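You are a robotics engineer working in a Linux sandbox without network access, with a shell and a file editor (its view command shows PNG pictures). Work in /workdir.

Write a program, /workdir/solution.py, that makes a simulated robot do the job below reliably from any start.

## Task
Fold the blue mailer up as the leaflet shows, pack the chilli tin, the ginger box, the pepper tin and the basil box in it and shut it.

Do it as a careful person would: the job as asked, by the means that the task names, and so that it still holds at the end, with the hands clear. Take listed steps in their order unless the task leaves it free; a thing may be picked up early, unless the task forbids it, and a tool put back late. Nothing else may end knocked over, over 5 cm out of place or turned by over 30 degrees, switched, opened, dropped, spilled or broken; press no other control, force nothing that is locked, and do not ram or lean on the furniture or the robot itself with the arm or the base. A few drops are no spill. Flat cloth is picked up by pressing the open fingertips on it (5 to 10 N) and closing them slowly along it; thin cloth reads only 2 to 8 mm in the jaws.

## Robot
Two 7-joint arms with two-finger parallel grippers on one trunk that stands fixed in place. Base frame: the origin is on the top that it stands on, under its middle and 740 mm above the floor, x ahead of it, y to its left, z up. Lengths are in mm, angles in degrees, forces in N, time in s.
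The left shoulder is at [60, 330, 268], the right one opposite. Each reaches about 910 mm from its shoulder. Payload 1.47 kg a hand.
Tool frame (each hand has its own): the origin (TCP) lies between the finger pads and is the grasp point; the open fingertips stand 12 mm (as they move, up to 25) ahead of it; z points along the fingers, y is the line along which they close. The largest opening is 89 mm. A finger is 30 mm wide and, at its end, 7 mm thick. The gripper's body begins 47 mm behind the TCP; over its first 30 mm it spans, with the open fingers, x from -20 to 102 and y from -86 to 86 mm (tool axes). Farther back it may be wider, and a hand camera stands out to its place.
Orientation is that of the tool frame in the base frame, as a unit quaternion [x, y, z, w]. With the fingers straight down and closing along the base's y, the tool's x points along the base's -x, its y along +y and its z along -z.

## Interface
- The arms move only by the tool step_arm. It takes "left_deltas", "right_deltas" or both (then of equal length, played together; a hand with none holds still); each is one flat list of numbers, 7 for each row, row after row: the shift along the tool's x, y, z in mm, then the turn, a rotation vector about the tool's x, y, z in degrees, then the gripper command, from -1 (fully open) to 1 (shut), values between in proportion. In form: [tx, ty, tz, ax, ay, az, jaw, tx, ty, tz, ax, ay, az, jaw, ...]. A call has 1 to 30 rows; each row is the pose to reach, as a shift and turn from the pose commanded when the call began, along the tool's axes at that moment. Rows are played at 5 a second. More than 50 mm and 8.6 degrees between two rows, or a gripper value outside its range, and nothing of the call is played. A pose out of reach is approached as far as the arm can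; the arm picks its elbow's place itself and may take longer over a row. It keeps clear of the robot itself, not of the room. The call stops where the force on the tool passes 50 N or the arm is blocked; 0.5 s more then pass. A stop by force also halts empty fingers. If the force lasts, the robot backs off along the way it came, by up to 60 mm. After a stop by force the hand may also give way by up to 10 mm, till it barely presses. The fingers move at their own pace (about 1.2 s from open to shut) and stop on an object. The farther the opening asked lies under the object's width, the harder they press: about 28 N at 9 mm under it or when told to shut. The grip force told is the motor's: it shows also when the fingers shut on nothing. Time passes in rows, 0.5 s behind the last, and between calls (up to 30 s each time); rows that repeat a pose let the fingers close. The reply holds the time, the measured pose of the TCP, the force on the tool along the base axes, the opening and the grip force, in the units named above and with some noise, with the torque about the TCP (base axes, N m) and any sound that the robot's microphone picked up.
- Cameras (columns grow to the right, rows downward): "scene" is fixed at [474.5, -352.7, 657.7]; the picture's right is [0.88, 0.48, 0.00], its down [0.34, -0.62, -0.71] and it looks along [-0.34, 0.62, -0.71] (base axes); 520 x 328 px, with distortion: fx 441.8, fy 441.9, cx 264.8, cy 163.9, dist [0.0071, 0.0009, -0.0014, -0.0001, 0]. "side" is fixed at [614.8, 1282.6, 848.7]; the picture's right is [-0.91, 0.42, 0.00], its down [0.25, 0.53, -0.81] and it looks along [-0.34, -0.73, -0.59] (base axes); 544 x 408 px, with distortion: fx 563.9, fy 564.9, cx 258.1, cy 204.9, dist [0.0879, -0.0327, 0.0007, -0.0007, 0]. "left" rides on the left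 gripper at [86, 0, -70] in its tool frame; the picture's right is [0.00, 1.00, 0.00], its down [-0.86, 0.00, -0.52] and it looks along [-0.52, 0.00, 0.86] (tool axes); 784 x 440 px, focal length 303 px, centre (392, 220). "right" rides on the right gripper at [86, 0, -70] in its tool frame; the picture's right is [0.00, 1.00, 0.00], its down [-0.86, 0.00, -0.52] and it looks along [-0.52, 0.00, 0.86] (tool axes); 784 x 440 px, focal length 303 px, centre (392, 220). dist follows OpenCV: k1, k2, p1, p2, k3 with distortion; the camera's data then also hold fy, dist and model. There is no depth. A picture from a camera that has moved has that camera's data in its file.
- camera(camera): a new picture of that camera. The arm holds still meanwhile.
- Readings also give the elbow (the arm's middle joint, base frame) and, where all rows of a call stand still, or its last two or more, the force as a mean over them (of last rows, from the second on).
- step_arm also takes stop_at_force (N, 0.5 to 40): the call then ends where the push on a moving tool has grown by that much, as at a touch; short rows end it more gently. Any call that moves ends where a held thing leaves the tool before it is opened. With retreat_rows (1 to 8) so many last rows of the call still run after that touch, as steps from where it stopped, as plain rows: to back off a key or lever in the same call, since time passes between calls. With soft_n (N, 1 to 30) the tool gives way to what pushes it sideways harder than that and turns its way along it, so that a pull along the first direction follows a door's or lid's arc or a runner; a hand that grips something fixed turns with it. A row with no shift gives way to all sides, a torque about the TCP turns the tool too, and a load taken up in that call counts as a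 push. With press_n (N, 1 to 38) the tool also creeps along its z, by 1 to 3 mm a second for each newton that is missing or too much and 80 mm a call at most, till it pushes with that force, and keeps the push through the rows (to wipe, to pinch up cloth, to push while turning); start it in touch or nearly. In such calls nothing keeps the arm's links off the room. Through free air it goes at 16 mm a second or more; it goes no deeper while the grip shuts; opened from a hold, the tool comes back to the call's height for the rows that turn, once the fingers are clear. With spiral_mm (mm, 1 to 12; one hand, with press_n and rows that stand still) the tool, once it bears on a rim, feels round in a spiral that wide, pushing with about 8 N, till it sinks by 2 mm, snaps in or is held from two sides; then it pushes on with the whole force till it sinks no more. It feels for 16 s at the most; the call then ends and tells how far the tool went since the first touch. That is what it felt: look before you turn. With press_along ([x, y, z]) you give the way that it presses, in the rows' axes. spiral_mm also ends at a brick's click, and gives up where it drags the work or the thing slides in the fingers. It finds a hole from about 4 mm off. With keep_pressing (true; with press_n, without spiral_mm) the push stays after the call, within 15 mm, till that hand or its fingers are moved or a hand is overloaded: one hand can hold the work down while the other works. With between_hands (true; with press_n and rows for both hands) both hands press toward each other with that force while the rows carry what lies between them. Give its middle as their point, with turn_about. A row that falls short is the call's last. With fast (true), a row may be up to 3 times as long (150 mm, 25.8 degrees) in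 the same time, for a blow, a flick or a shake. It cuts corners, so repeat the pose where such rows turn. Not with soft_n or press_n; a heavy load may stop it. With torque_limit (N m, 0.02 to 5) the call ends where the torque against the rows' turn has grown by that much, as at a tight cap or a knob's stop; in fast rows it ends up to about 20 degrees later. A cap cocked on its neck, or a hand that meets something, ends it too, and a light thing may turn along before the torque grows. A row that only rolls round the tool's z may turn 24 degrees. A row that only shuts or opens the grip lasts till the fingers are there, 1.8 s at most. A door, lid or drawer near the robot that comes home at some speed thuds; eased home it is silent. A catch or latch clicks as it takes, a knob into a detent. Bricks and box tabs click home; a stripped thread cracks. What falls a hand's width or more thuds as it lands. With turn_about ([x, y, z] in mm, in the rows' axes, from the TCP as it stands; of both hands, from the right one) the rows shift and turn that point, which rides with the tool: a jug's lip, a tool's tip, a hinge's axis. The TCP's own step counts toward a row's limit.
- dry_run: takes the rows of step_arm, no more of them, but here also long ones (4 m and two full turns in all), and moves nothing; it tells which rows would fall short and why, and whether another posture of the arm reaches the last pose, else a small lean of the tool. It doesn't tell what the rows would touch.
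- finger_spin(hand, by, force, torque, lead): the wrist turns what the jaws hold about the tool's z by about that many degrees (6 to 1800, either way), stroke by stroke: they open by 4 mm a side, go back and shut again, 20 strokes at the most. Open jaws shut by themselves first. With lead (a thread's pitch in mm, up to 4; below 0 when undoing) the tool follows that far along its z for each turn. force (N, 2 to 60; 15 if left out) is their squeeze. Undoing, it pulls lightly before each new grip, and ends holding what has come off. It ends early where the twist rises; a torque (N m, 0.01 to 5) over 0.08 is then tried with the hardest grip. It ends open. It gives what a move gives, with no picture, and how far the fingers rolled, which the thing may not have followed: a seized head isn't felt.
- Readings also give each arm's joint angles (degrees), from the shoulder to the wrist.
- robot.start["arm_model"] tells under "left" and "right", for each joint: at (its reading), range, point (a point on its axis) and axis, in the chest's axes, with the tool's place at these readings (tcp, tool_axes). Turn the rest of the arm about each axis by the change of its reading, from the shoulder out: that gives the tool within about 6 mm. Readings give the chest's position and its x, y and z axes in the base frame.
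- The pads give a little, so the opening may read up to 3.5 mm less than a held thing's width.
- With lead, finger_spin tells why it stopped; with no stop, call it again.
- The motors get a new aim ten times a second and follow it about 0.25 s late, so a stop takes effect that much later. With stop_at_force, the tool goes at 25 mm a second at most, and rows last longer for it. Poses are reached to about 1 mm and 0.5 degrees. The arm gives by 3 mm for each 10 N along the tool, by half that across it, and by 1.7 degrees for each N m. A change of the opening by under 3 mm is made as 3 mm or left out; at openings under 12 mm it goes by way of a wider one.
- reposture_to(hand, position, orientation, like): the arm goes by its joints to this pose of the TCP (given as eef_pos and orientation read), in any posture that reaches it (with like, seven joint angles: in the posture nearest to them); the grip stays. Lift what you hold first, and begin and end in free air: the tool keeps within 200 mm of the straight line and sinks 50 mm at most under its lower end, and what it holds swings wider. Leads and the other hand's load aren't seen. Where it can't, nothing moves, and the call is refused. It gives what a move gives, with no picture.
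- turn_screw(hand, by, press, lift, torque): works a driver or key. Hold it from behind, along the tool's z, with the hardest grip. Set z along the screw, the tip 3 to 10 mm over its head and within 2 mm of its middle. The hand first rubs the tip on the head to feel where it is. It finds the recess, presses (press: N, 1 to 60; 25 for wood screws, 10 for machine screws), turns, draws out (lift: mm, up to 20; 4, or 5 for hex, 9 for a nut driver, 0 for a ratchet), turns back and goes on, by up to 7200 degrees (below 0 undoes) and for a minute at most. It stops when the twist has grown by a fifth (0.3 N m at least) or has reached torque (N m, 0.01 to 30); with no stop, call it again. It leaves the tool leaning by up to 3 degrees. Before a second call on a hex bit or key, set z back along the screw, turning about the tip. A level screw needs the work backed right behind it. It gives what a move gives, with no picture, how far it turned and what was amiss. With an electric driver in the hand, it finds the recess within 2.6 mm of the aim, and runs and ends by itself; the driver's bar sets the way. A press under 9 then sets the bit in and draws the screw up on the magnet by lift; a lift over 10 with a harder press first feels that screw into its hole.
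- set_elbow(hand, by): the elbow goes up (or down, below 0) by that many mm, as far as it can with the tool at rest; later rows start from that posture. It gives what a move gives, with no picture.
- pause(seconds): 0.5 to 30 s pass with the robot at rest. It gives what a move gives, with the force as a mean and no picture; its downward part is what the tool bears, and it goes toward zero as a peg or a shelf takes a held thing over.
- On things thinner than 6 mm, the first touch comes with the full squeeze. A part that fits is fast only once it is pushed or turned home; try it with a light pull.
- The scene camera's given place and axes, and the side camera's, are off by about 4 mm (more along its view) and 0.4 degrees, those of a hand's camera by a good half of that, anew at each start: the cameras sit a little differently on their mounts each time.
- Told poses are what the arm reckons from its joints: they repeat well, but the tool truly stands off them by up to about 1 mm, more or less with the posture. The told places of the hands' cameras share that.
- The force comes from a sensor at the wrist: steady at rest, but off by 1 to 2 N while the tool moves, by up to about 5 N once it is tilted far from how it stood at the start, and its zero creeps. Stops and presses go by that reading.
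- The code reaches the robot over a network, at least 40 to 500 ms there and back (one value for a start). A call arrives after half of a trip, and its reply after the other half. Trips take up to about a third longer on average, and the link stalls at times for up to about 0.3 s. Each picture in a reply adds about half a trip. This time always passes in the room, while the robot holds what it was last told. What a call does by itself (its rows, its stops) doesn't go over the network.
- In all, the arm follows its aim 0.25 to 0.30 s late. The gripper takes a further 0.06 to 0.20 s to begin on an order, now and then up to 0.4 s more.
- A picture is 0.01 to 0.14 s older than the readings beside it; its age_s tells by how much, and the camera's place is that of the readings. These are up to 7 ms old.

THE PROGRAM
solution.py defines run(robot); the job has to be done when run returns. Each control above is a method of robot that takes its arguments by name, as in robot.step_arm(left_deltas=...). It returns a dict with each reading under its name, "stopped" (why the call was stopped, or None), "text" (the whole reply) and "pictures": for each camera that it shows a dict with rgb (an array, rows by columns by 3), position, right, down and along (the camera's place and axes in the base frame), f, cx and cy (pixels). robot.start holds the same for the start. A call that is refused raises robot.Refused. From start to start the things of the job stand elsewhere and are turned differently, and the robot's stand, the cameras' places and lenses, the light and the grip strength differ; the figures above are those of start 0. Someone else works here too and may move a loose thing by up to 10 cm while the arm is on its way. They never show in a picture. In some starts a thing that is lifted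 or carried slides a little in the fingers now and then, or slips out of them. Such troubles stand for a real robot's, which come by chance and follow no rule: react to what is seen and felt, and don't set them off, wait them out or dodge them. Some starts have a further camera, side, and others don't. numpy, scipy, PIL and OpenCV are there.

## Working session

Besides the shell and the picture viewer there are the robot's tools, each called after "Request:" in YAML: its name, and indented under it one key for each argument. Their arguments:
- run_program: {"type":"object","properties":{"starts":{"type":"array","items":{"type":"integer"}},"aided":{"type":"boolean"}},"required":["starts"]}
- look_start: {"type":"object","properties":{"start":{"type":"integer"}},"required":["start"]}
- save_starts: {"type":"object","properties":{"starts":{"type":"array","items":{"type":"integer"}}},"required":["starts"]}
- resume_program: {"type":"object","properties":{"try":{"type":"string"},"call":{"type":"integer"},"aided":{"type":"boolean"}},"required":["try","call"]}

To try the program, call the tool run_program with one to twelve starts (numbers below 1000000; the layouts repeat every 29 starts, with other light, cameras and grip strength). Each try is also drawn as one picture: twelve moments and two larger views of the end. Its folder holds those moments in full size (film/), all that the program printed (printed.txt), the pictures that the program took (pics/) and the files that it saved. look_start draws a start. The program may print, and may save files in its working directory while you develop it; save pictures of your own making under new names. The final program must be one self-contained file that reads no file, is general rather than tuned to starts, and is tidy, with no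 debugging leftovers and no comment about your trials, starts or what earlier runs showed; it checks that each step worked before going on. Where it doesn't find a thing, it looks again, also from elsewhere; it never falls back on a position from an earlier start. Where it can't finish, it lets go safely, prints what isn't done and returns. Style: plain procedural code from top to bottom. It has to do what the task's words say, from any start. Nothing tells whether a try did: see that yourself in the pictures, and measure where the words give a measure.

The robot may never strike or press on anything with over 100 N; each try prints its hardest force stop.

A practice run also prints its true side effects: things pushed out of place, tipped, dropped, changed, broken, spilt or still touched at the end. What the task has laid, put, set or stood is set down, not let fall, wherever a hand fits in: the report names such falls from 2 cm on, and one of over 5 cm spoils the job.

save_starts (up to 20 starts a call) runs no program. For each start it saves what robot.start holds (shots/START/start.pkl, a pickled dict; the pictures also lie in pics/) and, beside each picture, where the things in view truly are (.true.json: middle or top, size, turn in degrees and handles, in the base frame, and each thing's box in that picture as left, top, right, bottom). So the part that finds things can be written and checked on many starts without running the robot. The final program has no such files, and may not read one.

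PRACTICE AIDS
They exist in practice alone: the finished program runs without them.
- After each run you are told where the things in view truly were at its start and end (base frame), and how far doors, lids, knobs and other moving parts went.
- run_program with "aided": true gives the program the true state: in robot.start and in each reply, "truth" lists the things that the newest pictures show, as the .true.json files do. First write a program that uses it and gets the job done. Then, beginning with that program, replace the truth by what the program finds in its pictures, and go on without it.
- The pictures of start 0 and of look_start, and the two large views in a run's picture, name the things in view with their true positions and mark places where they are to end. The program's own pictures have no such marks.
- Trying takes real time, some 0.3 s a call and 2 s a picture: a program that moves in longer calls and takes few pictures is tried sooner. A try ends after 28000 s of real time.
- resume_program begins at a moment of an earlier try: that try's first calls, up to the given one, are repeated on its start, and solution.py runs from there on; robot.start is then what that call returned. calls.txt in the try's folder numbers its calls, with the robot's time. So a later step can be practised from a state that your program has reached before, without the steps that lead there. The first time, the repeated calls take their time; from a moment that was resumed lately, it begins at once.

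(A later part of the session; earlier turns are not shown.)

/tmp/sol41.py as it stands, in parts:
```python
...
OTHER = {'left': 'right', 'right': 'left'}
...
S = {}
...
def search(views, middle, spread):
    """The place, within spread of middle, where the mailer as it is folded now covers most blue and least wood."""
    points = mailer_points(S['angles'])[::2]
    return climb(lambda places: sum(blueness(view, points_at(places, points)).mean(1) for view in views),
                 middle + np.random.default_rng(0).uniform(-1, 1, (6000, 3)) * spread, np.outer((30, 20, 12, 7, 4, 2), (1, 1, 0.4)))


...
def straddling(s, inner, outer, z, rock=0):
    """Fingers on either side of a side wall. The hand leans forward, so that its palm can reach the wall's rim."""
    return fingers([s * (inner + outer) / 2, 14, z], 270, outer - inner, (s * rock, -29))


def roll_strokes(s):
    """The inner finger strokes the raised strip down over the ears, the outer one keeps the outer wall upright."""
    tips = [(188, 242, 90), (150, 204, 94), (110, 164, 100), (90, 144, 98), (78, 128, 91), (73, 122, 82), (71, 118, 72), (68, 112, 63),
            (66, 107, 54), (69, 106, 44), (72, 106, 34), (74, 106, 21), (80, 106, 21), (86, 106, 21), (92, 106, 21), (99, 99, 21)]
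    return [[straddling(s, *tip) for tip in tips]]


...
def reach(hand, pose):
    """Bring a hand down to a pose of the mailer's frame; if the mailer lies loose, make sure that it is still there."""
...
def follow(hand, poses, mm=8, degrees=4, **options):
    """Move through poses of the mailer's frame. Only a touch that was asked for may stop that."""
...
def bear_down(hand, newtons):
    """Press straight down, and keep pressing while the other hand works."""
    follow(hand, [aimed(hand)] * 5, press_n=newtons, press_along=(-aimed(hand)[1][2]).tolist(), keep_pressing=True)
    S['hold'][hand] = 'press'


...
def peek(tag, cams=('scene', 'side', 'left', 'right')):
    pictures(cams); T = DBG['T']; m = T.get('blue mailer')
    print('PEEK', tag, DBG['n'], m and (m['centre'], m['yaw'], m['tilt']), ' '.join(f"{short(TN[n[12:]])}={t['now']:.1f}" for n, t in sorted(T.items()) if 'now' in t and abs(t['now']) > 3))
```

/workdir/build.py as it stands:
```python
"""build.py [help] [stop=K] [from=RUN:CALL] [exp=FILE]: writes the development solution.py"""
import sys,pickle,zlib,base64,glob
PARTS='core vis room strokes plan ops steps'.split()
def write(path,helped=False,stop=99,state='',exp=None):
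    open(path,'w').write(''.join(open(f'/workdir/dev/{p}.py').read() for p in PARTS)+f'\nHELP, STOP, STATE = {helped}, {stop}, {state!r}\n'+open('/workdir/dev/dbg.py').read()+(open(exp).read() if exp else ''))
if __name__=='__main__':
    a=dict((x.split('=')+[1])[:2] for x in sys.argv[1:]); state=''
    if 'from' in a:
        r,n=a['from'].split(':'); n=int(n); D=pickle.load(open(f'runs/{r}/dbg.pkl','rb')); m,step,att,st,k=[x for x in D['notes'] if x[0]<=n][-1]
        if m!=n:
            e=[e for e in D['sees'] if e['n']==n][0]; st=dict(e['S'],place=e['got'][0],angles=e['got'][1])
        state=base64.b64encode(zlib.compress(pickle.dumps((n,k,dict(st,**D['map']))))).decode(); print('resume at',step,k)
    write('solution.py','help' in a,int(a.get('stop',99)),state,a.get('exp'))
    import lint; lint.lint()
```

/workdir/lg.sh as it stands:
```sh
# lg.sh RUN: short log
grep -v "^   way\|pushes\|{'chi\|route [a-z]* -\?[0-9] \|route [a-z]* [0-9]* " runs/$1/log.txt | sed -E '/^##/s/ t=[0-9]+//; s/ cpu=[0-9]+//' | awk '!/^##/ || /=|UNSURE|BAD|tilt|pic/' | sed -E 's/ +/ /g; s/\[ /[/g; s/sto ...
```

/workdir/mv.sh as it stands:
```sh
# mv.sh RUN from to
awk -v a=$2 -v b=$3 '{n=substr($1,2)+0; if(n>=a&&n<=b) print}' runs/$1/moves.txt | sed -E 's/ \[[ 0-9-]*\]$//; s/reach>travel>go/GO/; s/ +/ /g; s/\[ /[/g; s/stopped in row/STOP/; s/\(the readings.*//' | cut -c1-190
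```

```bash
cd /workdir && cat dev/plan.py dev/room.py
```

```text
# ---------------------------------------------------------------- where to work
# A task is (jobs, holds, rising): each job is a list of strokes that would do it, holds are the poses in which the other hand
# could hold the mailer meanwhile, and rising names the panels that need free air over them.

SPACING = np.array([20.0, 20.0, 10.0])
AMPLE, REGRIP, PUSH = 12, 14, 25
BLANK_MIDDLE = np.array([0.0, 72.0, 0.0])
FLOOR_CORNERS = np.array([[u, v, 0.0] for u in (-100, 100) for v in (-60, 60)])


def poses_at(places, poses):
    tcp, axes, jaw = stacked(poses)
    return points_at(places, tcp), Rotation.from_rotvec(np.radians(places[:, 2:]) * UP).as_matrix()[:, None] @ axes, jaw


def from_feet(points):
    """How far points lie from the stand's pole and the arms' bases. Flat card slides under these."""
    return np.min([np.hypot(points[..., 0] - foot[0], points[..., 1] - foot[1]) for foot in (POLE_BALLS[0], *S['shoulder'].values())], 0) - 70


def task_ways(places, task, worker):
    """For each place: the room that the best way of doing a task leaves, and the numbers of its hold and its strokes."""
    (jobs, holds, rising), count = task, len(places)
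    samples = [stroke[k] for job in jobs for stroke in job for k in np.linspace(0, len(stroke) - 1, 6).round().astype(int)]
    balls, room, roll = arm_room(worker, *poses_at(places, samples))
    room = room.reshape(count, -1, 6).min(2) - 200 * (abs(np.diff(roll.reshape(count, -1, 6))).max(2) > 180)
    panels = points_at(places, mailer_points(S['angles'], ['floor'] + rising))
    rooms = [room[:, :, None], mapped('table', points_at(places, FLOOR_CORNERS)).min(1)[:, None, None] + 12,
             np.minimum(from_feet(panels), mapped('clear', panels)).min(1)[:, None, None] + 12]
    if holds:
        poses = poses_at(places, holds)
        held, held_room, _ = arm_room(OTHER[worker], *poses)
        held_room = np.minimum(held_room, over_table(poses[0]) - 20)
        held[..., len(HAND_BALLS), 3] += 15  # The arms give each other's wrists a wide berth.
        apart, hopeful = np.zeros(room.shape + (len(holds),)), np.minimum(room.max(1), held_room.max(1)) > -20
        apart[hopeful] = gap(balls[hopeful, :, None], held[hopeful, None]).reshape(-1, room.shape[1], 6, len(holds)).min(2)
        rooms += [apart, held_room[:, None]]
    cost = sum(np.exp(-np.clip(part, -300, 300) / 8) for part in rooms)
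    costs = np.split(cost, np.cumsum([len(job) for job in jobs])[:-1], 1)
    change = [0.2 * (distance(aimed(OTHER[worker]), pose) > 16) for pose in holds] or 0
    hold = (np.mean([part.min(1) for part in costs], 0) + change).argmin(1)
    costs = [part[np.arange(count), :, hold] for part in costs]
    return -8 * np.log(np.max([part.min(1) for part in costs], 0)), hold, np.array([part.argmin(1) for part in costs]).T


def best_way(place, task, workers):
    """The best way of doing a task at a place: its room, its worker, its hold and the numbers of its strokes."""
    ways = {worker: [part[0] for part in task_ways(place[None], task, worker)] for worker in workers}
    worker = max(workers, key=lambda hand: ways[hand][0] + 30 * bool(S['hold'][OTHER[hand]] and ways[hand][0] > S['ample']))
    return ways[worker][0], worker, task[1][ways[worker][1]] if task[1] else None, ways[worker][2]


def shortfall(places, task, workers):
    """For each place, what the lack of room for a task counts, in steps of the mailer's way."""
    room = np.max([task_ways(places, task, worker)[0] for worker in workers], 0)
    return np.interp(room, [-300, -12, 0, S['ample'], S['ample'] + 10], [3000, 500, 150, 12, 0])


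def crowding(places):
    """For each place: what the mailer's nearness to other things counts, and how many of its points meet one or tip it off the table."""
    frames = world_frames((0, 0, 0), S['angles'])
    outline = carried(frames, EDGE_PANEL, EDGE_POINT)[EDGE_CUT][::4]
    points = points_at(places, outline)
    feet = from_feet(points)
    clear = np.minimum(mapped('clear', points), np.where(outline[:, 2] > 8, feet, 999))
    depth = mapped('table', points_at(places, np.array([outline.mean(0), [0, 0, 0]]))).min(1)
    toll = np.maximum(25 - clear.min(1), 0) / 10 + np.maximum(-feet.min(1), 0) / 100
    return toll, np.sum(clear < 0, 1) + np.maximum(50 - depth, 0)


def pushes():
    """For each way of pushing the flat blank by its edge: the grips for it, and the places, in the blank's frame, that it goes through.

    The fingers push with their narrow side, since their rounded backs would ride up on the card.
    """
    contacts = [((u, -124), 90) for u in (-130, -80, -40, 40, 80, 130)] + [((u, 300.5), 270) for u in (-50, 0, 50)]
    for s in SIDES:
        contacts += [((s * u, v), 90 + 90 * s) for u, v in ((156.5, -88), (234, -35), (234, 35), (156.5, 84), (145.5, 197), (87, 266))]
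        contacts += [((s * 212, end * 56.6), 180 + 90 * end) for end in SIDES]
    for (u, v), way in contacts:
        inward = turn(UP, way)[:, 0]
        rate = np.cross([u, v, 0] - BLANK_MIDDLE, inward)[2] / 145
        path, spot = [], BLANK_MIDDLE
        for yaw in np.degrees(5 * rate / 145 / np.hypot(1, rate)) * np.arange(23):
            path.append(spot - turn(UP, yaw) @ BLANK_MIDDLE + yaw * UP)
            spot = spot + turn(UP, yaw) @ inward * 5 / np.hypot(1, rate)
        for end in (8, 15, 23):
            yield [touching([u, v, 1], inward, camera) for camera in (way, way + 180)], np.array(path[:end])


def plan_pushes(task):
    """The fewest pushes, each a hand, a grip and some places, that bring the flat blank to a place with room for a task."""
    places, plans, seen, best = S['place'][None], [[]], set(), (np.inf, [])
    for depth in range(12):
        tolls, clashes = crowding(places)
        totals = PUSH * depth + 4 * tolls + np.hstack([shortfall(places[k:k + 32], task, HANDS) for k in range(0, len(places), 32)])
        if totals.min() < best[0]:
            best = totals.min(), plans[totals.argmin()]
        longer = []
        for grips, path in pushes() if best[0] > PUSH * (depth + 1.5) else ():
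            paths = points_at(places, path) + places[:, None] * UP
            cells = [tuple(cell) for cell in np.round(paths[:, -1] / SPACING) % [999, 999, 36]]
            ks = np.flatnonzero([cell not in seen for cell in cells])
            if len(ks):
                rooms = np.min([np.hstack([arm_room(hand, *poses_at(paths[ks, end], grips))[1] for hand in HANDS]) for end in (0, -1)], 0)
                free = np.maximum(crowding(paths[ks, -1])[1], crowding(paths[ks, len(path) // 2])[1]) <= clashes[ks]
                for k, room in zip(ks[free], rooms[free]):
                    if room.max() > 4 + 4 * bool(depth) and cells[k] not in seen:
                        seen.add(cells[k])
                        longer.append(plans[k] + [(HANDS[room.argmax() // 2], grips[room.argmax() % 2], paths[k])])
        print('   pushes', depth, len(places), round(totals.min()), places[totals.argmin()], round(time.process_time()))  # DEV
        if not longer:
            break
        places, plans = np.array([plan[-1][2][-1] for plan in longer]), longer
    return best[1]


def cheapest_ways(cells, tolls, able, held):
    """For each cell that can be reached from (0, 0, 0), cheapest first: the cost, the cell before it and the grips (bits) for the last leg."""
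    number = {cell: k for k, cell in enumerate(map(tuple, cells.tolist()))}
    moves = [(*step.tolist(), np.linalg.norm(step * [1, 1, 1.2])) for step in np.argwhere(np.ones((3, 3, 3))) - 1 if step.any()]
    cells, heap, found = list(number), [(0, number[0, 0, 0], None, held)], {}
    while heap:
        cost, k, before, grips = heapq.heappop(heap)
        if k not in found:
            found[k], (x, y, yaw) = (cost, before, grips), cells[k]
            for dx, dy, dyaw, length in moves:
                n = number.get((x + dx, y + dy, (yaw + dyaw) % 36))
                usable = n is not None and n not in found and able[k] & able[n]
                if usable:
                    heapq.heappush(heap, (cost + length * (1 + tolls[n]) + REGRIP * (not usable & grips), n, k, usable & grips or usable))
    return found


def plan_carry(tasks, workers):
    """The first leg, a hand, a grip on the front wall and some places, of the mailer's way to a better place for some tasks."""
    cells, grips = np.argwhere(np.ones((61, 91, 36))) - [30, 45, 0], front_grips()
    places = S['place'] + cells * SPACING
    cells = cells[(abs(places[:, 0] - 380) < 320) & (abs(places[:, 1]) < 520) & (mapped('table', places * [1, 1, 0]) > 10) | ~cells.any(1)]
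    tolls, clashes = np.hstack([crowding(S['place'] + part * SPACING) for part in np.array_split(cells, 40)])
    free = clashes <= np.maximum(clashes[~cells.any(1)], 2)
    cells, tolls = cells[free], (tolls + 3 * clashes)[free]
    places, holders = S['place'] + cells * SPACING, [(hand, grip) for hand in HANDS for grip in grips]
    rooms = np.vstack([np.hstack([arm_room(hand, *poses_at(places[k:k + 64], grips))[1] for hand in HANDS]) for k in range(0, len(places), 64)])
    held = sum(1 << k for k, (hand, grip) in enumerate(holders) if holding(hand, 'front', grip))
    able = [sum(1 << int(k) for k in np.flatnonzero(row > 10 * cell.any())) for row, cell in zip(rooms, cells)]
    found = cheapest_ways(cells, tolls, able, held)
    order, best = list(found), (np.inf, None)
    for first in range(0, len(order), 16):
        ks = np.array(order[first:first + 16])
        totals = [found[k][0] + 3 * (k != order[0]) for k in ks] + 4 * tolls[ks]
        for n, task in enumerate(tasks):
            ks, totals = ks[totals < best[0]], totals[totals < best[0]]
            if len(ks):
                totals += np.minimum(shortfall(places[ks], task, HANDS if n else workers), 2 * REGRIP if n else np.inf)
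        best = min([best, *zip(totals, ks)])
    way = [best[1]]
    while way[0] != order[0]:
        way.insert(0, found[way[0]][1])
    print('   way', len(cells), len(order), round(best[0]), round(found[best[1]][0]), len(way), places[way[-1]], round(time.process_time()))  # DEV
    if len(way) == 1:
        return []
    end = 1
    while end + 1 < len(way) and found[way[end]][2] & found[way[end + 1]][2]:
        end += 1
    _, worker, hold, choice = best_way(places[way[-1]], tasks[0], workers)
    next_grips = {worker: tasks[0][0][0][choice[0]][0], OTHER[worker]: hold or grips[0]}
    k = max((k for k in range(len(holders)) if found[way[end]][2] >> k & 1),
            key=lambda k: min(rooms[way[:end + 1], k].min(), 50) * (1 + 5 * (distance(holders[k][1], next_grips[holders[k][0]]) < 1)))
    return [(*holders[k], places[way[:end + 1]])]




# ---------------------------------------------------------------- the table and what stands on it

CELL, CORNER = 10.0, np.array([-400.0, -1000.0, 0.0])
CELLS = np.dstack(np.mgrid[0:140, 0:200, 0:1][..., 0]) * CELL + CORNER
LEVELS = np.arange(0, 400, CELL)


def smoothness(view):
    """How far a picture looks like smooth wood (1) or rough floor (-1)."""
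    light = np.log(view['rgb'].sum(-1))
    grain = np.sqrt(cv2.blur((cv2.GaussianBlur(light, (0, 0), 1) - cv2.GaussianBlur(light, (0, 0), 3)) ** 2, (9, 9)).clip(0))
    return np.clip((0.021 - grain) / 0.006, -1, 1)


def set_casts(views):
    """Take each camera's colour cast from the table round the mailer."""
    near = np.linalg.norm(CELLS - to_world(S['place'], [0, 90, 0]), axis=-1) < 450
    for name in S['casts']:
        tones = np.hstack([sample(cv2.blur(view['tone'], (5, 5)), project(view, CELLS))[
            near & (sample(smoothness(view), project(view, CELLS)) > 0) & ~behind_robot(view, CELLS)] for view in views if view['name'] == name])
        if np.sum(tones < WARM) > 200:
            S['casts'][name] = np.clip(np.percentile(tones[tones < WARM], 25) - WOOD, -0.2, 0.2)


def table_sides(wood):
    """How far each cell lies inside each side of the rectangle that holds most wood and least floor."""
    best = -np.inf, None
    for yaw in range(90):
        along = (CELLS @ turn(UP, yaw))[..., :2] / CELL
        bins, low, high = np.round(along).astype(int) + 150, np.array([0, 0]), np.array([299, 299])
        for k in (0, 1, 0, 1):
            within = (bins[..., 1 - k] >= low[1 - k]) & (bins[..., 1 - k] <= high[1 - k])
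            sums = np.cumsum(np.bincount(bins[..., k][within], wood[within] - 0.02, 300))
            high[k] = np.argmax(sums - np.minimum.accumulate(sums))
            low[k] = np.argmin(sums[:high[k] + 1])
        if sums[high[1]] - sums[low[1]] > best[0]:
            best = sums[high[1]] - sums[low[1]], CELL * np.dstack([along + 149.5 - low, high - 149.5 - along])
    return best[1]


def bare_parts(view):
    """Where a picture has the colour of table or floor."""
    rgb = cv2.blur(view['rgb'], (3, 3))
    tone, green = np.log(rgb[..., 2] / rgb[..., 0]), np.log(rgb[..., 1] / rgb[..., 0])
    bare = np.float32((tone - S['casts'][view['name']] < WOOD + 0.16) & (abs(green - 0.42 * tone) < 0.13))
    return cv2.morphologyEx(bare, cv2.MORPH_OPEN, np.ones((9, 9)))


def map_room(views):
    """Map the table top, and the distance to whatever hides table and floor in all the hands' pictures."""
    free, wood = np.zeros(LEVELS.shape + CELLS.shape[:2], bool), np.zeros(CELLS.shape[:2])
    for view in views:
        bare = bare_parts(view)
        free |= [sample(bare, project(view, CELLS + z * UP)) > 0.5 for z in LEVELS]
        smooth = sample(cv2.erode(bare, np.ones((7, 7))) * smoothness(view), project(view, CELLS))
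        wood += np.nan_to_num(smooth) * (500 / np.linalg.norm(CELLS - view['eye'], axis=-1)) ** 2
    flat = np.clip(np.round(to_mailer(S['place'], CELLS)).astype(int) + 320, 0, 639)
    blank = cv2.dilate(np.uint8(PANEL_AT[flat[..., 1], flat[..., 0]] >= 0), np.ones((3, 3))) > 0
    sides = table_sides(np.where(blank, 1, np.clip(wood, -1, 1)))
    S['table'] = sides.min(-1, keepdims=True)
    heights = CELL * np.cumprod(~free & ~blank, 0).sum(0)
    for foot in (S['shoulder']['left'], S['shoulder']['right'], POLE_BALLS[0]):
        heights[np.linalg.norm(CELLS[..., :2] - foot[:2], axis=-1) < 100] = 0
    heights = cv2.morphologyEx(cv2.morphologyEx(heights, cv2.MORPH_CLOSE, np.ones((5, 5))), cv2.MORPH_OPEN, np.ones((5, 5)))
    heights = np.where(heights > 100, cv2.dilate(heights, np.ones((13, 13))), heights)  # Thin tops hardly show.
    for side in np.moveaxis(sides, -1, 0):
        beyond = heights[(abs(side + 100) < 50) & (np.sum(sides < 0, -1) == 1)]
        if np.sum(beyond == 0) < len(beyond) / 3:
            heights[(side < 0) & (heights > LEVELS[-2])] = 999  # Where no floor shows beyond the table, a wall stands.
    set_heights(heights)
    S['wood'] = wood  # DEV


def set_heights(heights):
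    S['heights'], S['clear'] = heights, CELL * (distance_transform_edt(heights[..., None] <= np.arange(0, 600, CELL)) - 1)


def mapped(name, points):
    """At points of the base frame: the distance to the nearest thing ('clear') or to the table's edge ('table')."""
    cells = np.clip(np.round((points[..., :3] - CORNER) / CELL).astype(int), 0, np.array(S[name].shape) - 1)
    return S[name][cells[..., 0], cells[..., 1], cells[..., 2]]


def over_table(tcp):
    """How far from the table's edge fingertips stand, if they are low enough to need the table under them."""
    return mapped('table', tcp) + 30 * np.maximum(tcp[..., 2] - 33, 0)
```

```bash
cd /workdir; sh lg.sh 071_start28 900 | awk '/^==/&&$2>=590{on=1} on' | grep -v "^ route\|^ way\|^ plan\|pick rooms\|in fingers\|: STOP" | head -56 | cut -c1-150
```

```text
== 625 t=1147 roll_first_wall -1
## 661 see74 [0.1 -0.5 0.5] back=90 lbe=76/88
## 667 see75 [-0.4 0.2 0.3] front=92/92 rbe=79/74
PEEK flat 676 ([300.0, 200.0, 2.0], 41.0, 0) lbe=89.6 lfe=89.6 li=111.3 lo=90.0 lt=68.7 rbe=76.2 rfe=91.5
PEEK flat 685 ([301.0, 199.0, 2.0], 41.0, 0) lbe=89.6 lfe=89.6 li=110.4 lo=90.0 lt=69.6 rbe=76.2 rfe=91.4
PEEK flat 694 ([300.0, 200.0, 2.0], 41.0, 0) lbe=89.6 lfe=89.6 li=110.2 lo=90.0 lt=69.8 rbe=76.2 rfe=91.4
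## 707 see76 [0.9 0.8 0.3] lo=88 lt=80/70 li=100
## 711 see77 [0.1 0.3 0.2] front=92/91 back=84/83 lt=90/70
== 711 t=1274 raise_strip 1
## 717 see78 [-0.4 0.6 0.1] lt=90/70 li=90/109
## 726 see79 [-0.4 0.8 -0.3] lt=90/62
## 742 see80 [-0.1 0.7 -0.2] ro=44 rt=26/23 ri=14/18 lt=90/62
== 742 t=1340 roll_second_wall 1
## 748 see81 [-0.9 1. 0.1] lt=90/62
PEEK flat 754 ([181.0, 180.0, 2.0], 51.0, 0) front=89.5 lfe=89.5 li=103.7 lo=89.0 lt=61.4 rbe=89.8 rfe=89.8 ri=110.4 ro=90.2 rt=69.6
 #757 t=1376 l roll_in>seat_tabs>lean_on tip [99.9 12.2 15.3] F [-0.5 4.8 30.3] oF [-0.8 -0.5 0.7] op 9.6 g13 ['heard: click, click']
## 764 see82 [-0.1 0.9 -0.2] ro=91 lt=90/61
== 764 t=1382 pack chilli tin
## 769 pic346 chilli tin [160.4 -550.4 110.8 24.9] 0.93 (([0.4, 0.6, -0.2]), 15.0, 0) in box [-579.7 -446.2] 60
## 783 see83 [-1.6 0.8 -0.4] li=90/66
pack: the mailer has moved
== 797 t=1449 pack 1 chilli tin
## 801 see84 [-2.2 0.2 -1.3] front=89/90 back=89 rfe=90/90 rbe=90 rw=-8/-1 ro=90/90 rt=82/86 ri=90/94 lfe=94/88 lbe=90 lw=6 lo=54 lt=85 li=17/66
## 831 pic364 chilli tin [157. -550.7 110.9 26.5] 0.65 (([-3, -0.7, 0.9]), 15.0, 0) in box [-499.8 -508.4] 67
## 836 pic365 chilli tin [159.2 -549.9 110.8 26.9] 0.93 (([-0.8, 0.1, 0.8]), 15.0, 0) in box [-497.6 -509.3] 67
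## 849 see85 [-1. 1.1 -0.3] rw=-8/-1 lfe=94/88 li=16/66
## 859 pic371 chilli tin [176. 226.6 43.5 24.7] 0.93 (([-1, -1.4, -1.5]), 14.0, 0) in box [50.3 39.5] -1
== 859 t=1598 pack ginger box
## 865 pic372 ginger box [234.3 -523.1 111.3 27.4] 0.79 (([-0.7, -1.1, 0.3]), 15.0, 0) in box [-435.1 -534.8] 67
## 876 see86 [-1.1 0.7 0.2] lfe=94/88 lw=5/-1 lt=84/41 li=16/66
## 884 pic378 ginger box [112.5 169.8 40.1 25.2] 0.9 (([-3.5, -0.2, -0.9]), 14.0, 0) in box [-37.2 32.6] -1
== 884 t=1643 pack pepper tin
## 889 pic379 pepper tin [308.2 -492.2 110.5 26.9] 0.95 (([-0.8, 0.8, -0.5]), 15.0, 0) in box [-326.2 -594.3] 69
## 902 see87 [-0.8 0.8 -0.3] rw=-8/-1 lfe=94/88 li=16/66
## 912 pic385 pepper tin [212.4 186.3 42.4 24.6] 0.88 (([-2.6, -0.7, 1.4]), 14.0, 0) in box [49.6 -22.3] 2
== 912 t=1692 pack basil box
## 917 pic386 basil box [382.2 -464.3 111. 27.6] 0.88 (([-1.8, -0.3, 0. ]), 15.0, 0) in box [-245.7 -626.4] 70
## 930 see88 [-0.8 0.8 -0.4] lfe=94/88 lbe=89/84 lw=5/-1 lt=83/41 li=15/66
## 938 pic392 basil box [148.2 129.9 41.1 26.2] 0.62 (([-0.8, -1.1, 0.1]), 14.0, 0) in box [-35.7 -23.2] 1
== 938 t=1742 fold_wing 1
## 950 see89 [-1.6 -1.5 -0.8] lfe=94/88 lt=83/40 li=15/65
## 959 see90 [-1.5 -1.4 -0.6] lfe=94/88 lt=83/40 li=16/65
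## 965 see91 [-0.1 2.9 -0.3] lfe=94/88 lt=83/40 li=16/65
## 973 see92 [-0.7 3.6 0.4] lt=84/40 li=17/65
## 981 see93 [-0.8 4. 0.3] lfe=94/88 lt=84/40 li=18/65
## 991 see94 [-0.9 3.8 -0.2] rw=79/85 li=18/65
== 991 t=1845 fold_wing -1
## 1002 see95 [-1. 2.4 -0.1] lt=84/40 li=18/65
## 1010 see96 [-1.2 2.2 -0.3] lt=84/40 li=18/65
## 1020 see97 [0.4 2.3 0.1] lbe=88/81 lw=13/16 lt=84/40 li=18/65
fold wing: the left wing has not stayed in
== 1028 t=1916 fold_wing 1 -1
## 1032 see98 [-0.4 3.8 1. ] s0.8 842/946 BAD front=88 back=89 rfe=90 rbe=90 rw=82/85 ro=88 rt=66 ri=90 lfe=95/87 lbe=88/83 lw=14/16 lo=47/44 lt=72/40
## 1037 see99 [-0.1 3.3 0.9] rt=66/86 lbe=88/83 lt=72/40 li=26/65
## 1045 see100 [-0.3 2.4 -0.1] rt=66/86 li=26/65
## 1053 see101 [0.3 2.5 0.2] rt=66/85 lbe=88/83 lw=12/17 lt=68/40 li=23/65
```

```bash
cd /workdir && sh mv.sh 071_start28 670 703 | cut -c1-150; sh mv.sh 071_start28 751 758 | cut -c1-150; grep -n "def straddling" -A42 dev/strokes.py
```

```text
 #670 t=1216 r roll_in>GO tip [-215.2 14. 89.6] F [-0.3 0.8 0.6] oF [1.2 -0.6 15.4] op 53.6 
 #671 t=1218 r roll_in tip [-117.9 14. 97.8] F [-2.3 0.9 1.5] oF [1.3 0. 15.7] op 53.6 
 #672 t=1220 r roll_in tip [-93.8 13.2 73. ] F [-1. 1.9 4.2] oF [0.9 -0.2 15.3] op 48.0 
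 #673 t=1222 l roll_in>bear_down tip [104.1 1.8 41. ] F [2.1 0.1 6.4] oF [-0.6 0.2 3.7] op 20.0 
 #674 t=1227 r roll_in tip [-99.4 14.1 20.4] F [-0.2 0.6 0.5] oF [0.8 0.3 4.6] op 9.2 g28 
 #675 t=1228 l roll_in>let_go tip [102. 3.6 58.4] F [0.4 0.5 -0.5] oF [0. 0.8 1.1] op 19.2 
 #677 t=1231 r roll_in>seat_tabs tip [-99.3 14.5 20.1] F [-4.4 -1.3 14. ] oF [0.3 0.5 -0.4] op 9.2 g10 
 #678 t=1232 r roll_in>seat_tabs>lean_on tip [-99.1 14.4 18.8] F [-5.4 -1.6 18.7] oF [0.3 0.5 -0.5] op 9.6 g10 
 #679 t=1234 r roll_in>seat_tabs>lean_on tip [-99. 14.4 18. ] F [-4. -0.2 26.6] oF [0.4 0.6 -0.6] op 9.6 g10 
 #680 t=1236 r roll_in>seat_tabs>lean_on tip [-99.2 13.9 17.3] F [-4.6 -1.5 32.7] oF [0.2 0.6 -0.5] op 9.6 g10 
 #681 t=1237 r roll_in>seat_tabs>lean_on tip [-99.3 13.9 16.9] F [-4.1 -0.6 35.8] oF [0.3 0.5 -0.5] op 9.6 g10 
 #682 t=1238 r roll_in>seat_tabs>lean_on tip [-98.3 13.3 15.8] F [0.9 0.7 29.7] oF [0.3 0.7 -0.5] op 12.8 
 #683 t=1240 r roll_in>seat_tabs tip [-99.4 13.8 20.8] F [-0.1 0.5 0.9] oF [0.3 0.5 -0.6] op 12.8 
 #684 t=1242 r roll_in tip [-99.3 13.8 20.8] F [-0.2 0.6 2.8] oF [0.3 0.5 -0.6] op 9.2 g28 
 #686 t=1245 r roll_in>seat_tabs tip [-99.2 13.8 20.7] F [-4.5 -2.1 16.4] oF [0.3 0.5 -0.6] op 9.2 g17 
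 #687 t=1247 r roll_in>seat_tabs>lean_on tip [-99.1 13.9 20.6] F [-5.4 -1.2 21.6] oF [0.2 0.6 -0.6] op 9.6 g17 
 #688 t=1248 r roll_in>seat_tabs>lean_on tip [-99. 13.9 19.8] F [-3.4 -0.2 25.6] oF [0.4 0.6 -0.6] op 9.6 g17 
 #689 t=1250 r roll_in>seat_tabs>lean_on tip [-99.1 13.8 19. ] F [-4.9 -1.8 32.8] oF [0.3 0.5 -0.6] op 9.6 g17 
 #690 t=1251 r roll_in>seat_tabs>lean_on tip [-99.2 13.8 18.6] F [-3.5 -1.2 34.9] oF [0.4 0.6 -0.6] op 9.6 g17 
 #691 t=1253 r roll_in>seat_tabs>lean_on tip [-98.4 12.1 15.9] F [1.5 0.9 29.4] oF [0.4 0.6 -0.6] op 12.4 
 #692 t=1255 r roll_in>seat_tabs tip [-99.3 14.4 21.5] F [-0.4 0.6 0.8] oF [0.4 0.6 -0.6] op 12.4 
 #693 t=1258 r roll_in tip [-99.1 14.4 20.7] F [0. 0.5 0.7] oF [0.3 0.7 -0.5] op 9.2 g28 
 #695 t=1261 r roll_in>seat_tabs tip [-98.5 14.6 19.9] F [-3.1 -1. 11. ] oF [0.3 0.4 -0.6] op 9.6 g8 
 #696 t=1262 r roll_in>seat_tabs>lean_on tip [-98.3 14.4 18.2] F [-5.2 -2. 19.5] oF [0.4 0.6 -0.5] op 9.6 g7 
 #697 t=1264 r roll_in>seat_tabs>lean_on tip [-98.5 14.2 17.5] F [-6.1 -2. 28. ] oF [0.3 0.5 -0.6] op 9.6 g8 
 #698 t=1265 r roll_in>seat_tabs>lean_on tip [-98.5 14. 17. ] F [-3.2 -0.1 30.8] oF [0.2 0.6 -0.6] op 9.6 g8 
 #699 t=1267 r roll_in>seat_tabs>lean_on tip [-98.3 14.1 16.6] F [-3.5 -0.2 34.7] oF [0.3 0.5 -0.6] op 9.6 g8 
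 #700 t=1269 r roll_in>seat_tabs>lean_on tip [-96.8 13. 15.5] F [0.7 0.3 31.1] oF [0.3 0.4 -0.7] op 12.8 
 #701 t=1271 r roll_in>seat_tabs tip [-99.2 14.4 21.3] F [-0.3 0.6 0.7] oF [0.4 0.5 -0.5] op 12.8 
 #702 t=1273 r roll_in tip [-99.8 13.7 100.2] F [-0.3 0.4 0.9] oF [0.3 0.5 -0.6] op 40.0 
 #703 t=1274 r roll_in>rise tip [-100. 13.1 148.5] F [-0.3 0.8 0.8] oF [0.3 0.4 -0.4] op 40.0 
 #751 t=1363 l roll_in tip [116.9 13.8 97.9] F [1.2 -0.5 0.4] oF [-0.2 0.6 0.6] op 54.4 
 #752 t=1366 l roll_in tip [94.5 13.8 72.5] F [1.4 -0.2 2.3] oF [-0.9 0.3 -0.2] op 47.2 
 #753 t=1370 l roll_in tip [99.8 13.5 22. ] F [2.3 -0. 5.9] oF [-1.5 -0.6 0.5] op 9.6 g13 
 #755 t=1373 l roll_in>seat_tabs tip [99.9 13.3 19.5] F [-0.1 2.9 17.9] oF [-2.5 -0.9 1.8] op 9.6 g14 
 #756 t=1375 l roll_in>seat_tabs>lean_on tip [100. 13. 17.7] F [-0.6 2.1 19.3] oF [-0.3 -0.1 0.2] op 9.6 g13 
 #757 t=1376 l roll_in>seat_tabs>lean_on tip [99.9 12.2 15.3] F [-0.5 4.8 30.3] oF [-0.8 -0.5 0.7] op 9.6 g13 ['heard: click, click']
 #758 t=1378 l roll_in>seat_tabs tip [99.8 13.4 20.8] F [0.4 -0.2 -0.3] oF [-0.1 1.1 0.3] op 12.8 
80:def straddling(s, inner, outer, z, rock=0):
81-    """Fingers on either side of a side wall. The hand leans forward, so that its palm can reach the wall's rim."""
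82-    return fingers([s * (inner + outer) / 2, 14, z], 270, outer - inner, (s * rock, -29))
83-
84-
85-def roll_strokes(s):
86-    """The inner finger strokes the raised strip down over the ears, the outer one keeps the outer wall upright."""
87-    tips = [(188, 242, 90), (150, 204, 94), (110, 164, 100), (90, 144, 98), (78, 128, 91), (73, 122, 82), (71, 118, 72), (68, 112, 63),
88-            (66, 107, 54), (69, 106, 44), (72, 106, 34), (74, 106, 21), (80, 106, 21), (86, 106, 21), (92, 106, 21), (99, 99, 21)]
89-    return [[straddling(s, *tip) for tip in tips]]
90-
91-
92-def catch_stroke(s, outer):
93-    """The fingers gather up a side wall that has sprung back half rolled."""
94-    stroke = [straddling(s, 57 + 55 * cos(angle), 109 + 55 * cos(angle), 16 + 55 * sin(angle), 28) for angle in np.linspace(outer - 14, 84, 5)]
95-    return [shifted(stroke[0], 70 * UP)] + stroke + [straddling(s, 66, 114, 70, 12)]
96-
97-
98-def brace_strokes(s, back=76):
99-    """The rear fingertip draws a back ear down, and so the back wall up, till the front fingertip is on the front ear."""
100-    angles = np.maximum((70, 70, 70, 71, 75, 80, 85, 88), back - 7)
101-    points = [[s * 102, 45 + radius * cos(angle + 40), 0.9 + radius * sin(angle + 40)] for angle, radius in zip(angles, [80, 71, 68] + [66.5] * 5)]
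102-    return [[fingers(point, camera, 20, (0, -2)) for point in points] for camera in (0, 180)]
103-
104-
105-def flap_grips(us=(-64, 64)):
106-    return [fingers([u, 64, 193], camera) for u in us for camera in (0, 180)]
107-
108-
109-def wing_strokes(s, last=146):
110-    strokes = []
111-    for camera in (270 + 40 * s, 270 + 85 * s):
112-        stroke, axes = [], turn(UP, camera)
113-        for angle in steps(0, last, 8):
114-            along, out = np.array([s * cos(angle), -sin(angle), 0]), np.array([s * sin(angle), cos(angle), 0])
115-            lean = s * np.interp(angle, [60, 120], [16, 4]), -np.interp(angle, [20, 90, 140], [0, 10, 18])
116-            corner = axes @ ([15, 10, 0] * np.tanh((4 * out + along * (angle < 20)) @ axes))
117-            stroke.append(fingers([s * 92, 63, 132] + 41 * along + 1.5 * out + corner, camera, 0.0, lean))
118-        strokes.append([shifted(stroke[0], by) for by in ([s * 20, 25, 0], [0, 18, 0])] + stroke)
119-    return strokes
120-
121-
122-def tipped(grip, angle):
```

```bash
cd /workdir && python - <<'E'
import glob,re
for d in sorted(glob.glob('runs/06[79]_*')+glob.glob('runs/071_*')):
    L=open(d+'/moves.txt').read().splitlines(); out=[]; n=0; prev=''
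    for l in L:
        if 'seat_tabs' in l: n+=1
        if 'click' in l and 'roll_in' in l:
            g=lambda l:(re.search(r'tip \[(.*?)\] F \[(.*?)\]',l).groups())
            t,F=g(l); t0,F0=g(prev)
            out.append(f"{l.split()[2]}{'+' if float(t.split()[0])>0 else '-'} n{n} x{l.count('click')} z{t0.split()[2]}>{t.split()[2]} F{float(F0.split()[2]):.0f}>{float(F.split()[2]):.0f} u{float(F0.split()[0]):.0f}")
        if 'roll_in>rise' in l: n=0; out.append('|')
        prev=l
    print(d[5:8],d[14:],*out)
E
```

```text
067 1 l- n1 x2 z62.2>18.7 F0>15 u0 | l+ n1 x2 z22.2>19.5 F5>16 u1 |
067 10 r- n2 x2 z18.3>15.7 F12>20 u-1 | l+ n1 x2 z23.1>18.2 F9>12 u0 |
067 11
067 15 l- n6 x2 z16.9>13.4 F37>29 u2 | l+ n4 x2 z16.4>14.8 F26>28 u5 |
067 20
067 24 r- n12 x2 z15.4>14. F35>28 u-1 | l+ n1 x2 z22.4>20.4 F6>16 u4 |
067 27 l- n3 x2 z19.6>17.8 F14>21 u-3 | l+ n1 x2 z22.4>20.7 F5>14 u1 |
067 28
067 3 l+ n5 x2 z14.7>11. F17>17 u0 | r- n1 x2 z23.6>22.2 F8>18 u-2 |
067 4 l+ n12 x2 z14.4>12.9 F47>17 u2 | r- n1 x2 z22.5>19.4 F5>13 u0 |
067 5 r- n11 x2 z16.3>15.2 F30>31 u-5 | l+ n1 x2 z22.8>18.2 F8>12 u3 |
067 6 l+ n13 x2 z16.2>12.8 F33>26 u3 | r- n1 x2 z22.2>18.3 F6>13 u-2 |
069 11
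069 12 l+ n6 x2 z14.8>12.2 F38>24 u1 | r- n4 x2 z17.2>14.9 F25>27 u-5 |
069 13 l+ n3 x2 z16.9>14.3 F19>31 u1 | r- n2 x2 z21.8>21.6 F18>20 u-4 |
069 14 l+ n3 x2 z17.9>15.3 F22>24 u4 | r- n1 x2 z23.3>19.2 F8>11 u-1 |
069 15 l- n3 x2 z22.3>20.7 F20>25 u2 | l+ n2 x2 z21.7>21.5 F20>20 u7 |
069 16 r- n17 x2 z16.6>14.5 F22>30 u-2 | l+ n1 x2 z22.4>18.7 F2>14 u-1 |
069 17 r- n18 x2 z15.5>14.4 F28>33 u-5 | l+ n1 x2 z22.6>20.4 F7>18 u-2 |
069 18 l+ n5 x2 z14.4>13.1 F39>18 u2 | r- n1 x2 z22.3>20.3 F5>15 u0 |
069 20 l- n2 x2 z19.>16.9 F14>20 u-3 | l+ n1 x2 z22.9>18.7 F6>13 u0 |
069 27 l- n13 x2 z18.>15.6 F32>29 u-2 | l+ n3 x2 z22.4>17.7 F17>19 u2 |
069 28
069 9 l- n2 x2 z17.8>16.1 F12>21 u-4 | l+ n1 x2 z22.6>18.1 F6>12 u1 |
071 11
071 15 l- n6 x2 z18.3>13.6 F37>22 u-4 | l+ n1 x2 z23.>20.1 F8>16 u2 |
071 17 l+ n12 x2 z16.6>16. F33>33 u4 | r- n1 x2 z22.5>21. F6>19 u-2 |
071 19 l+ n5 x2 z14.6>12.8 F29>36 u1 | r- n1 x2 z21.9>20.3 F5>14 u0 |
071 2 r- n1 x2 z61.6>18.8 F-0>14 u0 | l+ n1 x2 z22.9>18.7 F10>14 u4 |
071 22 l- n3 x2 z17.8>14.9 F19>32 u-1 | l+ n1 x2 z22.5>20.4 F9>17 u1 |
071 23 l+ n11 x2 z17.9>16.3 F26>34 u2 | r- n4 x2 z15.9>14.5 F25>31 u-4 |
071 25 l+ n5 x2 z15.5>13.5 F34>32 u-1 | r- n1 x2 z22.5>20.1 F6>14 u-1 |
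071 28 | l+ n3 x2 z17.7>15.3 F19>30 u-1 |
071 7 l+ n12 x2 z14.7>12.9 F28>35 u1 | r- n1 x2 z22.1>19.8 F7>15 u-1 |
```

```bash
cd /workdir && export OMP_NUM_THREADS=1 OPENBLAS_NUM_THREADS=1; for r in 069_start16 069_start17 071_start7; do sh lg.sh $r 900 | grep -A12 "roll_first_wall" | grep "^==\|^##\|PEEK" | head -8 | cut -c1-140; done
```

```text
== 289 t=437 roll_first_wall -1
## 302 see28 [0.7 1.4 0.4] back=94
## 308 see29 [-0.1 1.5 0.3] front=93/92
PEEK flat 317 ([302.0, -116.0, 2.0], 68.0, 0) lbe=89.6 lfe=89.6 li=111.1 lo=90.0 lt=69.0 rbe=80.5 rfe=85.1
PEEK flat 326 ([301.0, -115.0, 2.0], 67.0, 0) lbe=89.6 lfe=89.6 li=109.8 lo=90.0 lt=70.3 rbe=80.5 rfe=85.1
PEEK flat 335 ([300.0, -114.0, 3.0], 68.0, 0) lbe=89.7 lfe=89.6 li=112.0 lo=90.1 lt=68.0 rbe=80.4 rfe=85.0
## 345 see30 [0.8 0.3 0. ] front=90 back=89/88
== 345 t=501 raise_strip 1
== 334 t=532 roll_first_wall -1
## 375 see37 [-1. -0.3 -0.7] back=93 lbe=77/88
## 381 see38 [-1.2 0.9 -0.8] front=92/92
PEEK flat 390 ([265.0, 76.0, 2.0], 70.0, 0) lbe=89.6 lfe=89.6 li=111.4 lo=90.0 lt=68.6 rbe=80.1 rfe=85.5
PEEK flat 399 ([265.0, 76.0, 2.0], 69.0, 0) lbe=89.6 lfe=89.6 li=109.9 lo=90.0 lt=70.2 rbe=80.1 rfe=85.5
PEEK flat 408 ([264.0, 76.0, 3.0], 69.0, 1) lbe=89.6 lfe=89.6 li=112.0 lo=90.1 lt=68.0 rbe=80.0 rfe=85.4
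## 419 see39 [-1.5 0.5 -0.8] front=87 back=90/88
== 419 t=634 raise_strip 1
== 286 t=511 roll_first_wall 1
## 300 see28 [0.3 -1.2 0.1] back=93
## 306 see29 [-0.6 -1.1 0.1] front=92/92
PEEK flat 315 ([367.0, 167.0, 2.0], 94.0, 0) lbe=81.4 lfe=86.6 rbe=89.6 rfe=89.6 ri=111.0 ro=90.0 rt=69.0
PEEK flat 324 ([366.0, 167.0, 2.0], 94.0, 0) lbe=81.3 lfe=86.4 rbe=89.7 rfe=89.6 ri=112.1 ro=90.1 rt=67.9
## 336 see30 [-0.8 0.3 0.1] front=91 back=90/88
== 336 t=582 raise_strip -1
## 350 see32 [0.3 -0.8 -0.1] lid=-6/-1
```

```bash
cd /workdir && export OMP_NUM_THREADS=1 OPENBLAS_NUM_THREADS=1; cat > dev/x1.py <<'E'

def main():
    hand, s = 'right', -1
    (stroke,) = roll_strokes(s)
    reach(hand, stroke[0]); follow(hand, stroke[:4], 20); follow(hand, stroke[4:7], 6)
    bear_down(OTHER[hand], 5)
    S['clicks'] = 0
    follow(hand, stroke[7:] + stroke[-1:] * 2, 6)
    peek('flat')
    jaw = 6
    follow(hand, [straddling(s, 99.5 - jaw / 2, 99.5 + jaw / 2, z) for z in (21, 21, 21)], 3)
    for z in (18, 15, 12, 9, 6, 4):
        follow(hand, [straddling(s, 99.5 - jaw / 2, 99.5 + jaw / 2, z)], 3)
        peek('z%d' % z, ['scene', 'side'])
        if S['clicks'] > 1: break
    peek('end')
E
python build.py from=069_start16:308 exp=dev/x1.py
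```

```text
resume at roll_first_wall 8
lint ok; unused: []
```

Request:
resume_program:
  try: "069_start16"
  call: 308
  aided: true

```text
start 16: the program ran to its end; ended at 478 s after 35 calls; force stops 0; side effects: parcel right front ear is still touched; parcel right back ear is still touched; parcel left side is still touched; parcel left roll is still touched; parcel left inner is still touched; parcel right dust is still touched; picture: runs/072_start16/film.png
truly, at the start (base frame, mm): blue mailer middle [286.0, 195.0, 2.0], turned 115.0 degrees; chilli tin middle [30.0, 615.0, 15.0], turned -89.0 degrees; blue mailer inside top [282.0, 194.0, 3.0], turned 115.0 degrees; ginger box middle [110.0, 616.0, 15.0], turned -89.0 degrees; pepper tin middle [190.0, 618.0, 15.0], turned -89.0 degrees; basil box middle [270.0, 620.0, 15.0], turned -89.0 degrees; blue mailer left inner wall middle [373.0, 11.0, 2.0], turned to 0.0 degrees (shut 90.0, open 0.0); blue mailer left front ear middle [423.0, 120.0, 2.0], turned to -0.0 degrees (shut 90.0, open 0.0); blue mailer left wall top middle [359.0, 42.0, 2.0], turned to 0.0 degrees (shut 90.0, open 0.0); blue mailer left outer wall middle [344.0, 73.0, 2.0], turned to 0.0 degrees (shut 90.0, open 0.0); white parts tray middle [150.0, 617.0, 6.0], turned -89.0 degrees; green napkin middle [203.0, 836.0, 18.0], its own corners [[233.0, 820.0, 1.0], [243.0, 941.0, 10.0], [107.0, 831.0, 51.0], [133.0, 759.0, 1.0]], 30% lying open; blue checked towel middle [-77.0, 843.0, 16.0], its own corners [[58.0, 832.0, 1.0], [13.0, 906.0, 5.0], [-216.0, 831.0, 3.0], [-114.0, 706.0, 1.0]], 30% lying open; blue mailer left back ear middle [258.0, 41.0, 2.0], turned to 0.0 degrees (shut 90.0, open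 0.0); blue mailer front wall middle [369.0, 235.0, 2.0], turned to 0.0 degrees (shut 90.0, open 0.0); blue mailer back wall middle [202.0, 155.0, 2.0], turned to -0.0 degrees (shut 90.0, open 0.0)
truly, at the end (base frame, mm): blue mailer middle [303.0, -116.0, 2.0], turned 68.0 degrees; chilli tin middle [30.0, 615.0, 15.0], turned -89.0 degrees; blue mailer inside top [300.0, -115.0, 3.0], turned 68.0 degrees; ginger box middle [110.0, 616.0, 15.0], turned -89.0 degrees; pepper tin middle [190.0, 618.0, 15.0], turned -89.0 degrees; basil box middle [270.0, 620.0, 15.0], turned -89.0 degrees; blue mailer left inner wall middle [266.0, -206.0, 36.0], turned to 109.3 degrees (shut 90.0, open 0.0); blue mailer left outer wall middle [264.0, -212.0, 33.0], turned to 89.9 degrees (shut 90.0, open 0.0); blue mailer left wall top middle [265.0, -209.0, 66.0], turned to 70.8 degrees (shut 90.0, open 0.0); blue mailer left front ear middle [296.0, -221.0, 31.0], turned to 89.6 degrees (shut 90.0, open 0.0); blue mailer left back ear middle [234.0, -196.0, 31.0], turned to 89.6 degrees (shut 90.0, open 0.0); blue mailer right back ear middle [312.0, -7.0, 31.0], turned to 82.2 degrees (shut 90.0, open 0.0); blue mailer right front ear middle [373.0, -35.0, 31.0], turned to 87.3 degrees (shut 90.0, open 0.0); blue mailer right outer wall middle [355.0, 9.0, 2.0], turned to 0.1 degrees (shut 90.0, open 0.0); blue mailer right lid wing middle [291.0, 14.0, 125.0], turned to 0.3 degrees (shut 90.0, open 0.0); blue mailer right wall top middle [368.0, 41.0, 2.0], turned to -0.0 degrees (shut 90.0, open 0.0)
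truly, parts that move: blue mailer left inner wall turns from 90 (shut) to 0 (open) degrees: 0 at the start, -0.3 to 111.1 on the way, 109.3 at the end; blue mailer left front ear turns from 90 (shut) to 0 (open) degrees: -0 at the start, -14.1 to 149.4 on the way, 89.6 at the end; blue mailer left wall top turns from 90 (shut) to 0 (open) degrees: 0 at the start, -0.3 to 70.8 on the way, 70.8 at the end; blue mailer left outer wall turns from 90 (shut) to 0 (open) degrees: 0 at the start, -0.2 to 90.4 on the way, 89.9 at the end; blue mailer left back ear turns from 90 (shut) to 0 (open) degrees: 0 at the start, -4.1 to 140.6 on the way, 89.6 at the end; blue mailer front wall turns from 90 (shut) to 0 (open) degrees: 0 at the start, 0 to 141.6 on the way, 92.2 at the end; blue mailer back wall turns from 90 (shut) to 0 (open) degrees: -0 at the start, -0 to 137.3 on the way, 90.7 at the end; blue mailer left lid wing turns from 90 (shut) to 0 (open) degrees: 0 at the start, -3.7 to 0.2 on the way, -1.4 at the end
```

```bash
cd /workdir; grep PEEK runs/072_start16/log.txt | cut -c1-170; sh mv.sh 072_start16 313 360 | cut -c1-130; ls runs/072_start16/pics/*.png | tail -4; python - <<'E'
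import cv2,glob,numpy as np
f=sorted(glob.glob('/workdir/runs/072_start16/pics/*.png'))[-4:]
cv2.imwrite('/tmp/m.png',np.vstack([cv2.imread(f[2]),cv2.imread(f[3])]))
E
```

```text
PEEK flat 320 ([303.0, -116.0, 2.0], 67.0, 0) back=90.7 lbe=89.6 lfe=89.6 li=111.0 lo=90.0 lt=69.0 rbe=82.0 rfe=87.1
PEEK z18 324 ([303.0, -116.0, 2.0], 67.0, 0) lbe=89.6 lfe=89.6 li=111.0 lo=90.0 lt=69.0 rbe=82.1 rfe=87.3
PEEK z15 327 ([303.0, -116.0, 2.0], 68.0, 0) lbe=89.6 lfe=89.6 li=111.1 lo=90.0 lt=68.9 rbe=82.1 rfe=87.3
PEEK z12 330 ([303.0, -116.0, 2.0], 68.0, 0) lbe=89.6 lfe=89.6 li=111.1 lo=90.0 lt=68.9 rbe=82.1 rfe=87.3
PEEK z9 333 ([303.0, -116.0, 2.0], 68.0, 0) lbe=89.6 lfe=89.6 li=110.7 lo=90.0 lt=69.3 rbe=82.2 rfe=87.3
PEEK z6 336 ([303.0, -116.0, 2.0], 68.0, 0) lbe=89.6 lfe=89.6 li=110.0 lo=90.0 lt=70.0 rbe=82.2 rfe=87.3
PEEK z4 339 ([303.0, -116.0, 2.0], 68.0, 0) lbe=89.6 lfe=89.6 li=109.5 lo=89.9 lt=70.6 rbe=82.2 rfe=87.3
PEEK end 343 ([303.0, -116.0, 2.0], 68.0, 0) lbe=89.6 lfe=89.6 li=109.3 lo=89.9 lt=70.7 rbe=82.2 rfe=87.3
 #313 t=462 r tip [-117.1 14.8 98.2] F [-1.2 -0.8 0.2] oF [0.8 -0.8 14.9] op 53.6 
 #314 t=464 r tip [-93.4 13.4 73.1] F [-0.6 -1.8 2.4] oF [1.2 0.2 15.6] op 46.8 
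 #315 t=466 l bear_down tip [101.1 1.3 44. ] F [0.3 -1. 5.3] oF [0.4 -2.5 2.1] op 21.2 
 #316 t=470 r tip [-99.6 14.9 20.7] F [-3. -1.1 0.7] oF [0.7 -0.7 5.3] op 9.2 g28 
 #321 t=471 r tip [-99.6 14.2 20.9] F [-0. 0.6 0.1] oF [0.7 -0.9 5.4] op 9.2 g10 
 #322 t=472 r tip [-99.6 14.1 20.8] F [-1.6 2.7 10.2] oF [0.7 -0.9 5.3] op 9.2 g10 
 #325 t=473 r tip [-99.3 13.9 19.3] F [-2.1 3. 13.5] oF [0.8 -0.9 5.3] op 9.6 g10 
 #328 t=474 r tip [-99.4 13.2 18. ] F [-4.2 6.2 21.8] oF [0.7 -0.8 5. ] op 9.2 g10 
 #331 t=475 r tip [-99.4 12.6 17.1] F [-5.5 6.8 28.1] oF [0.7 -1. 5.1] op 9.2 g10 
 #334 t=476 r tip [-99.6 11.4 16. ] F [-7.4 10. 36.9] oF [0.6 -0.8 5.1] op 9.2 g9 
 #337 t=477 r tip [-99.5 10.8 15.3] F [-8.8 10.4 42.3] oF [0.8 -1.1 5. ] op 9.2 g10 
runs/072_start16/pics/377_scene.png
runs/072_start16/pics/378_side.png
runs/072_start16/pics/379_left.png
runs/072_start16/pics/380_right.png
```

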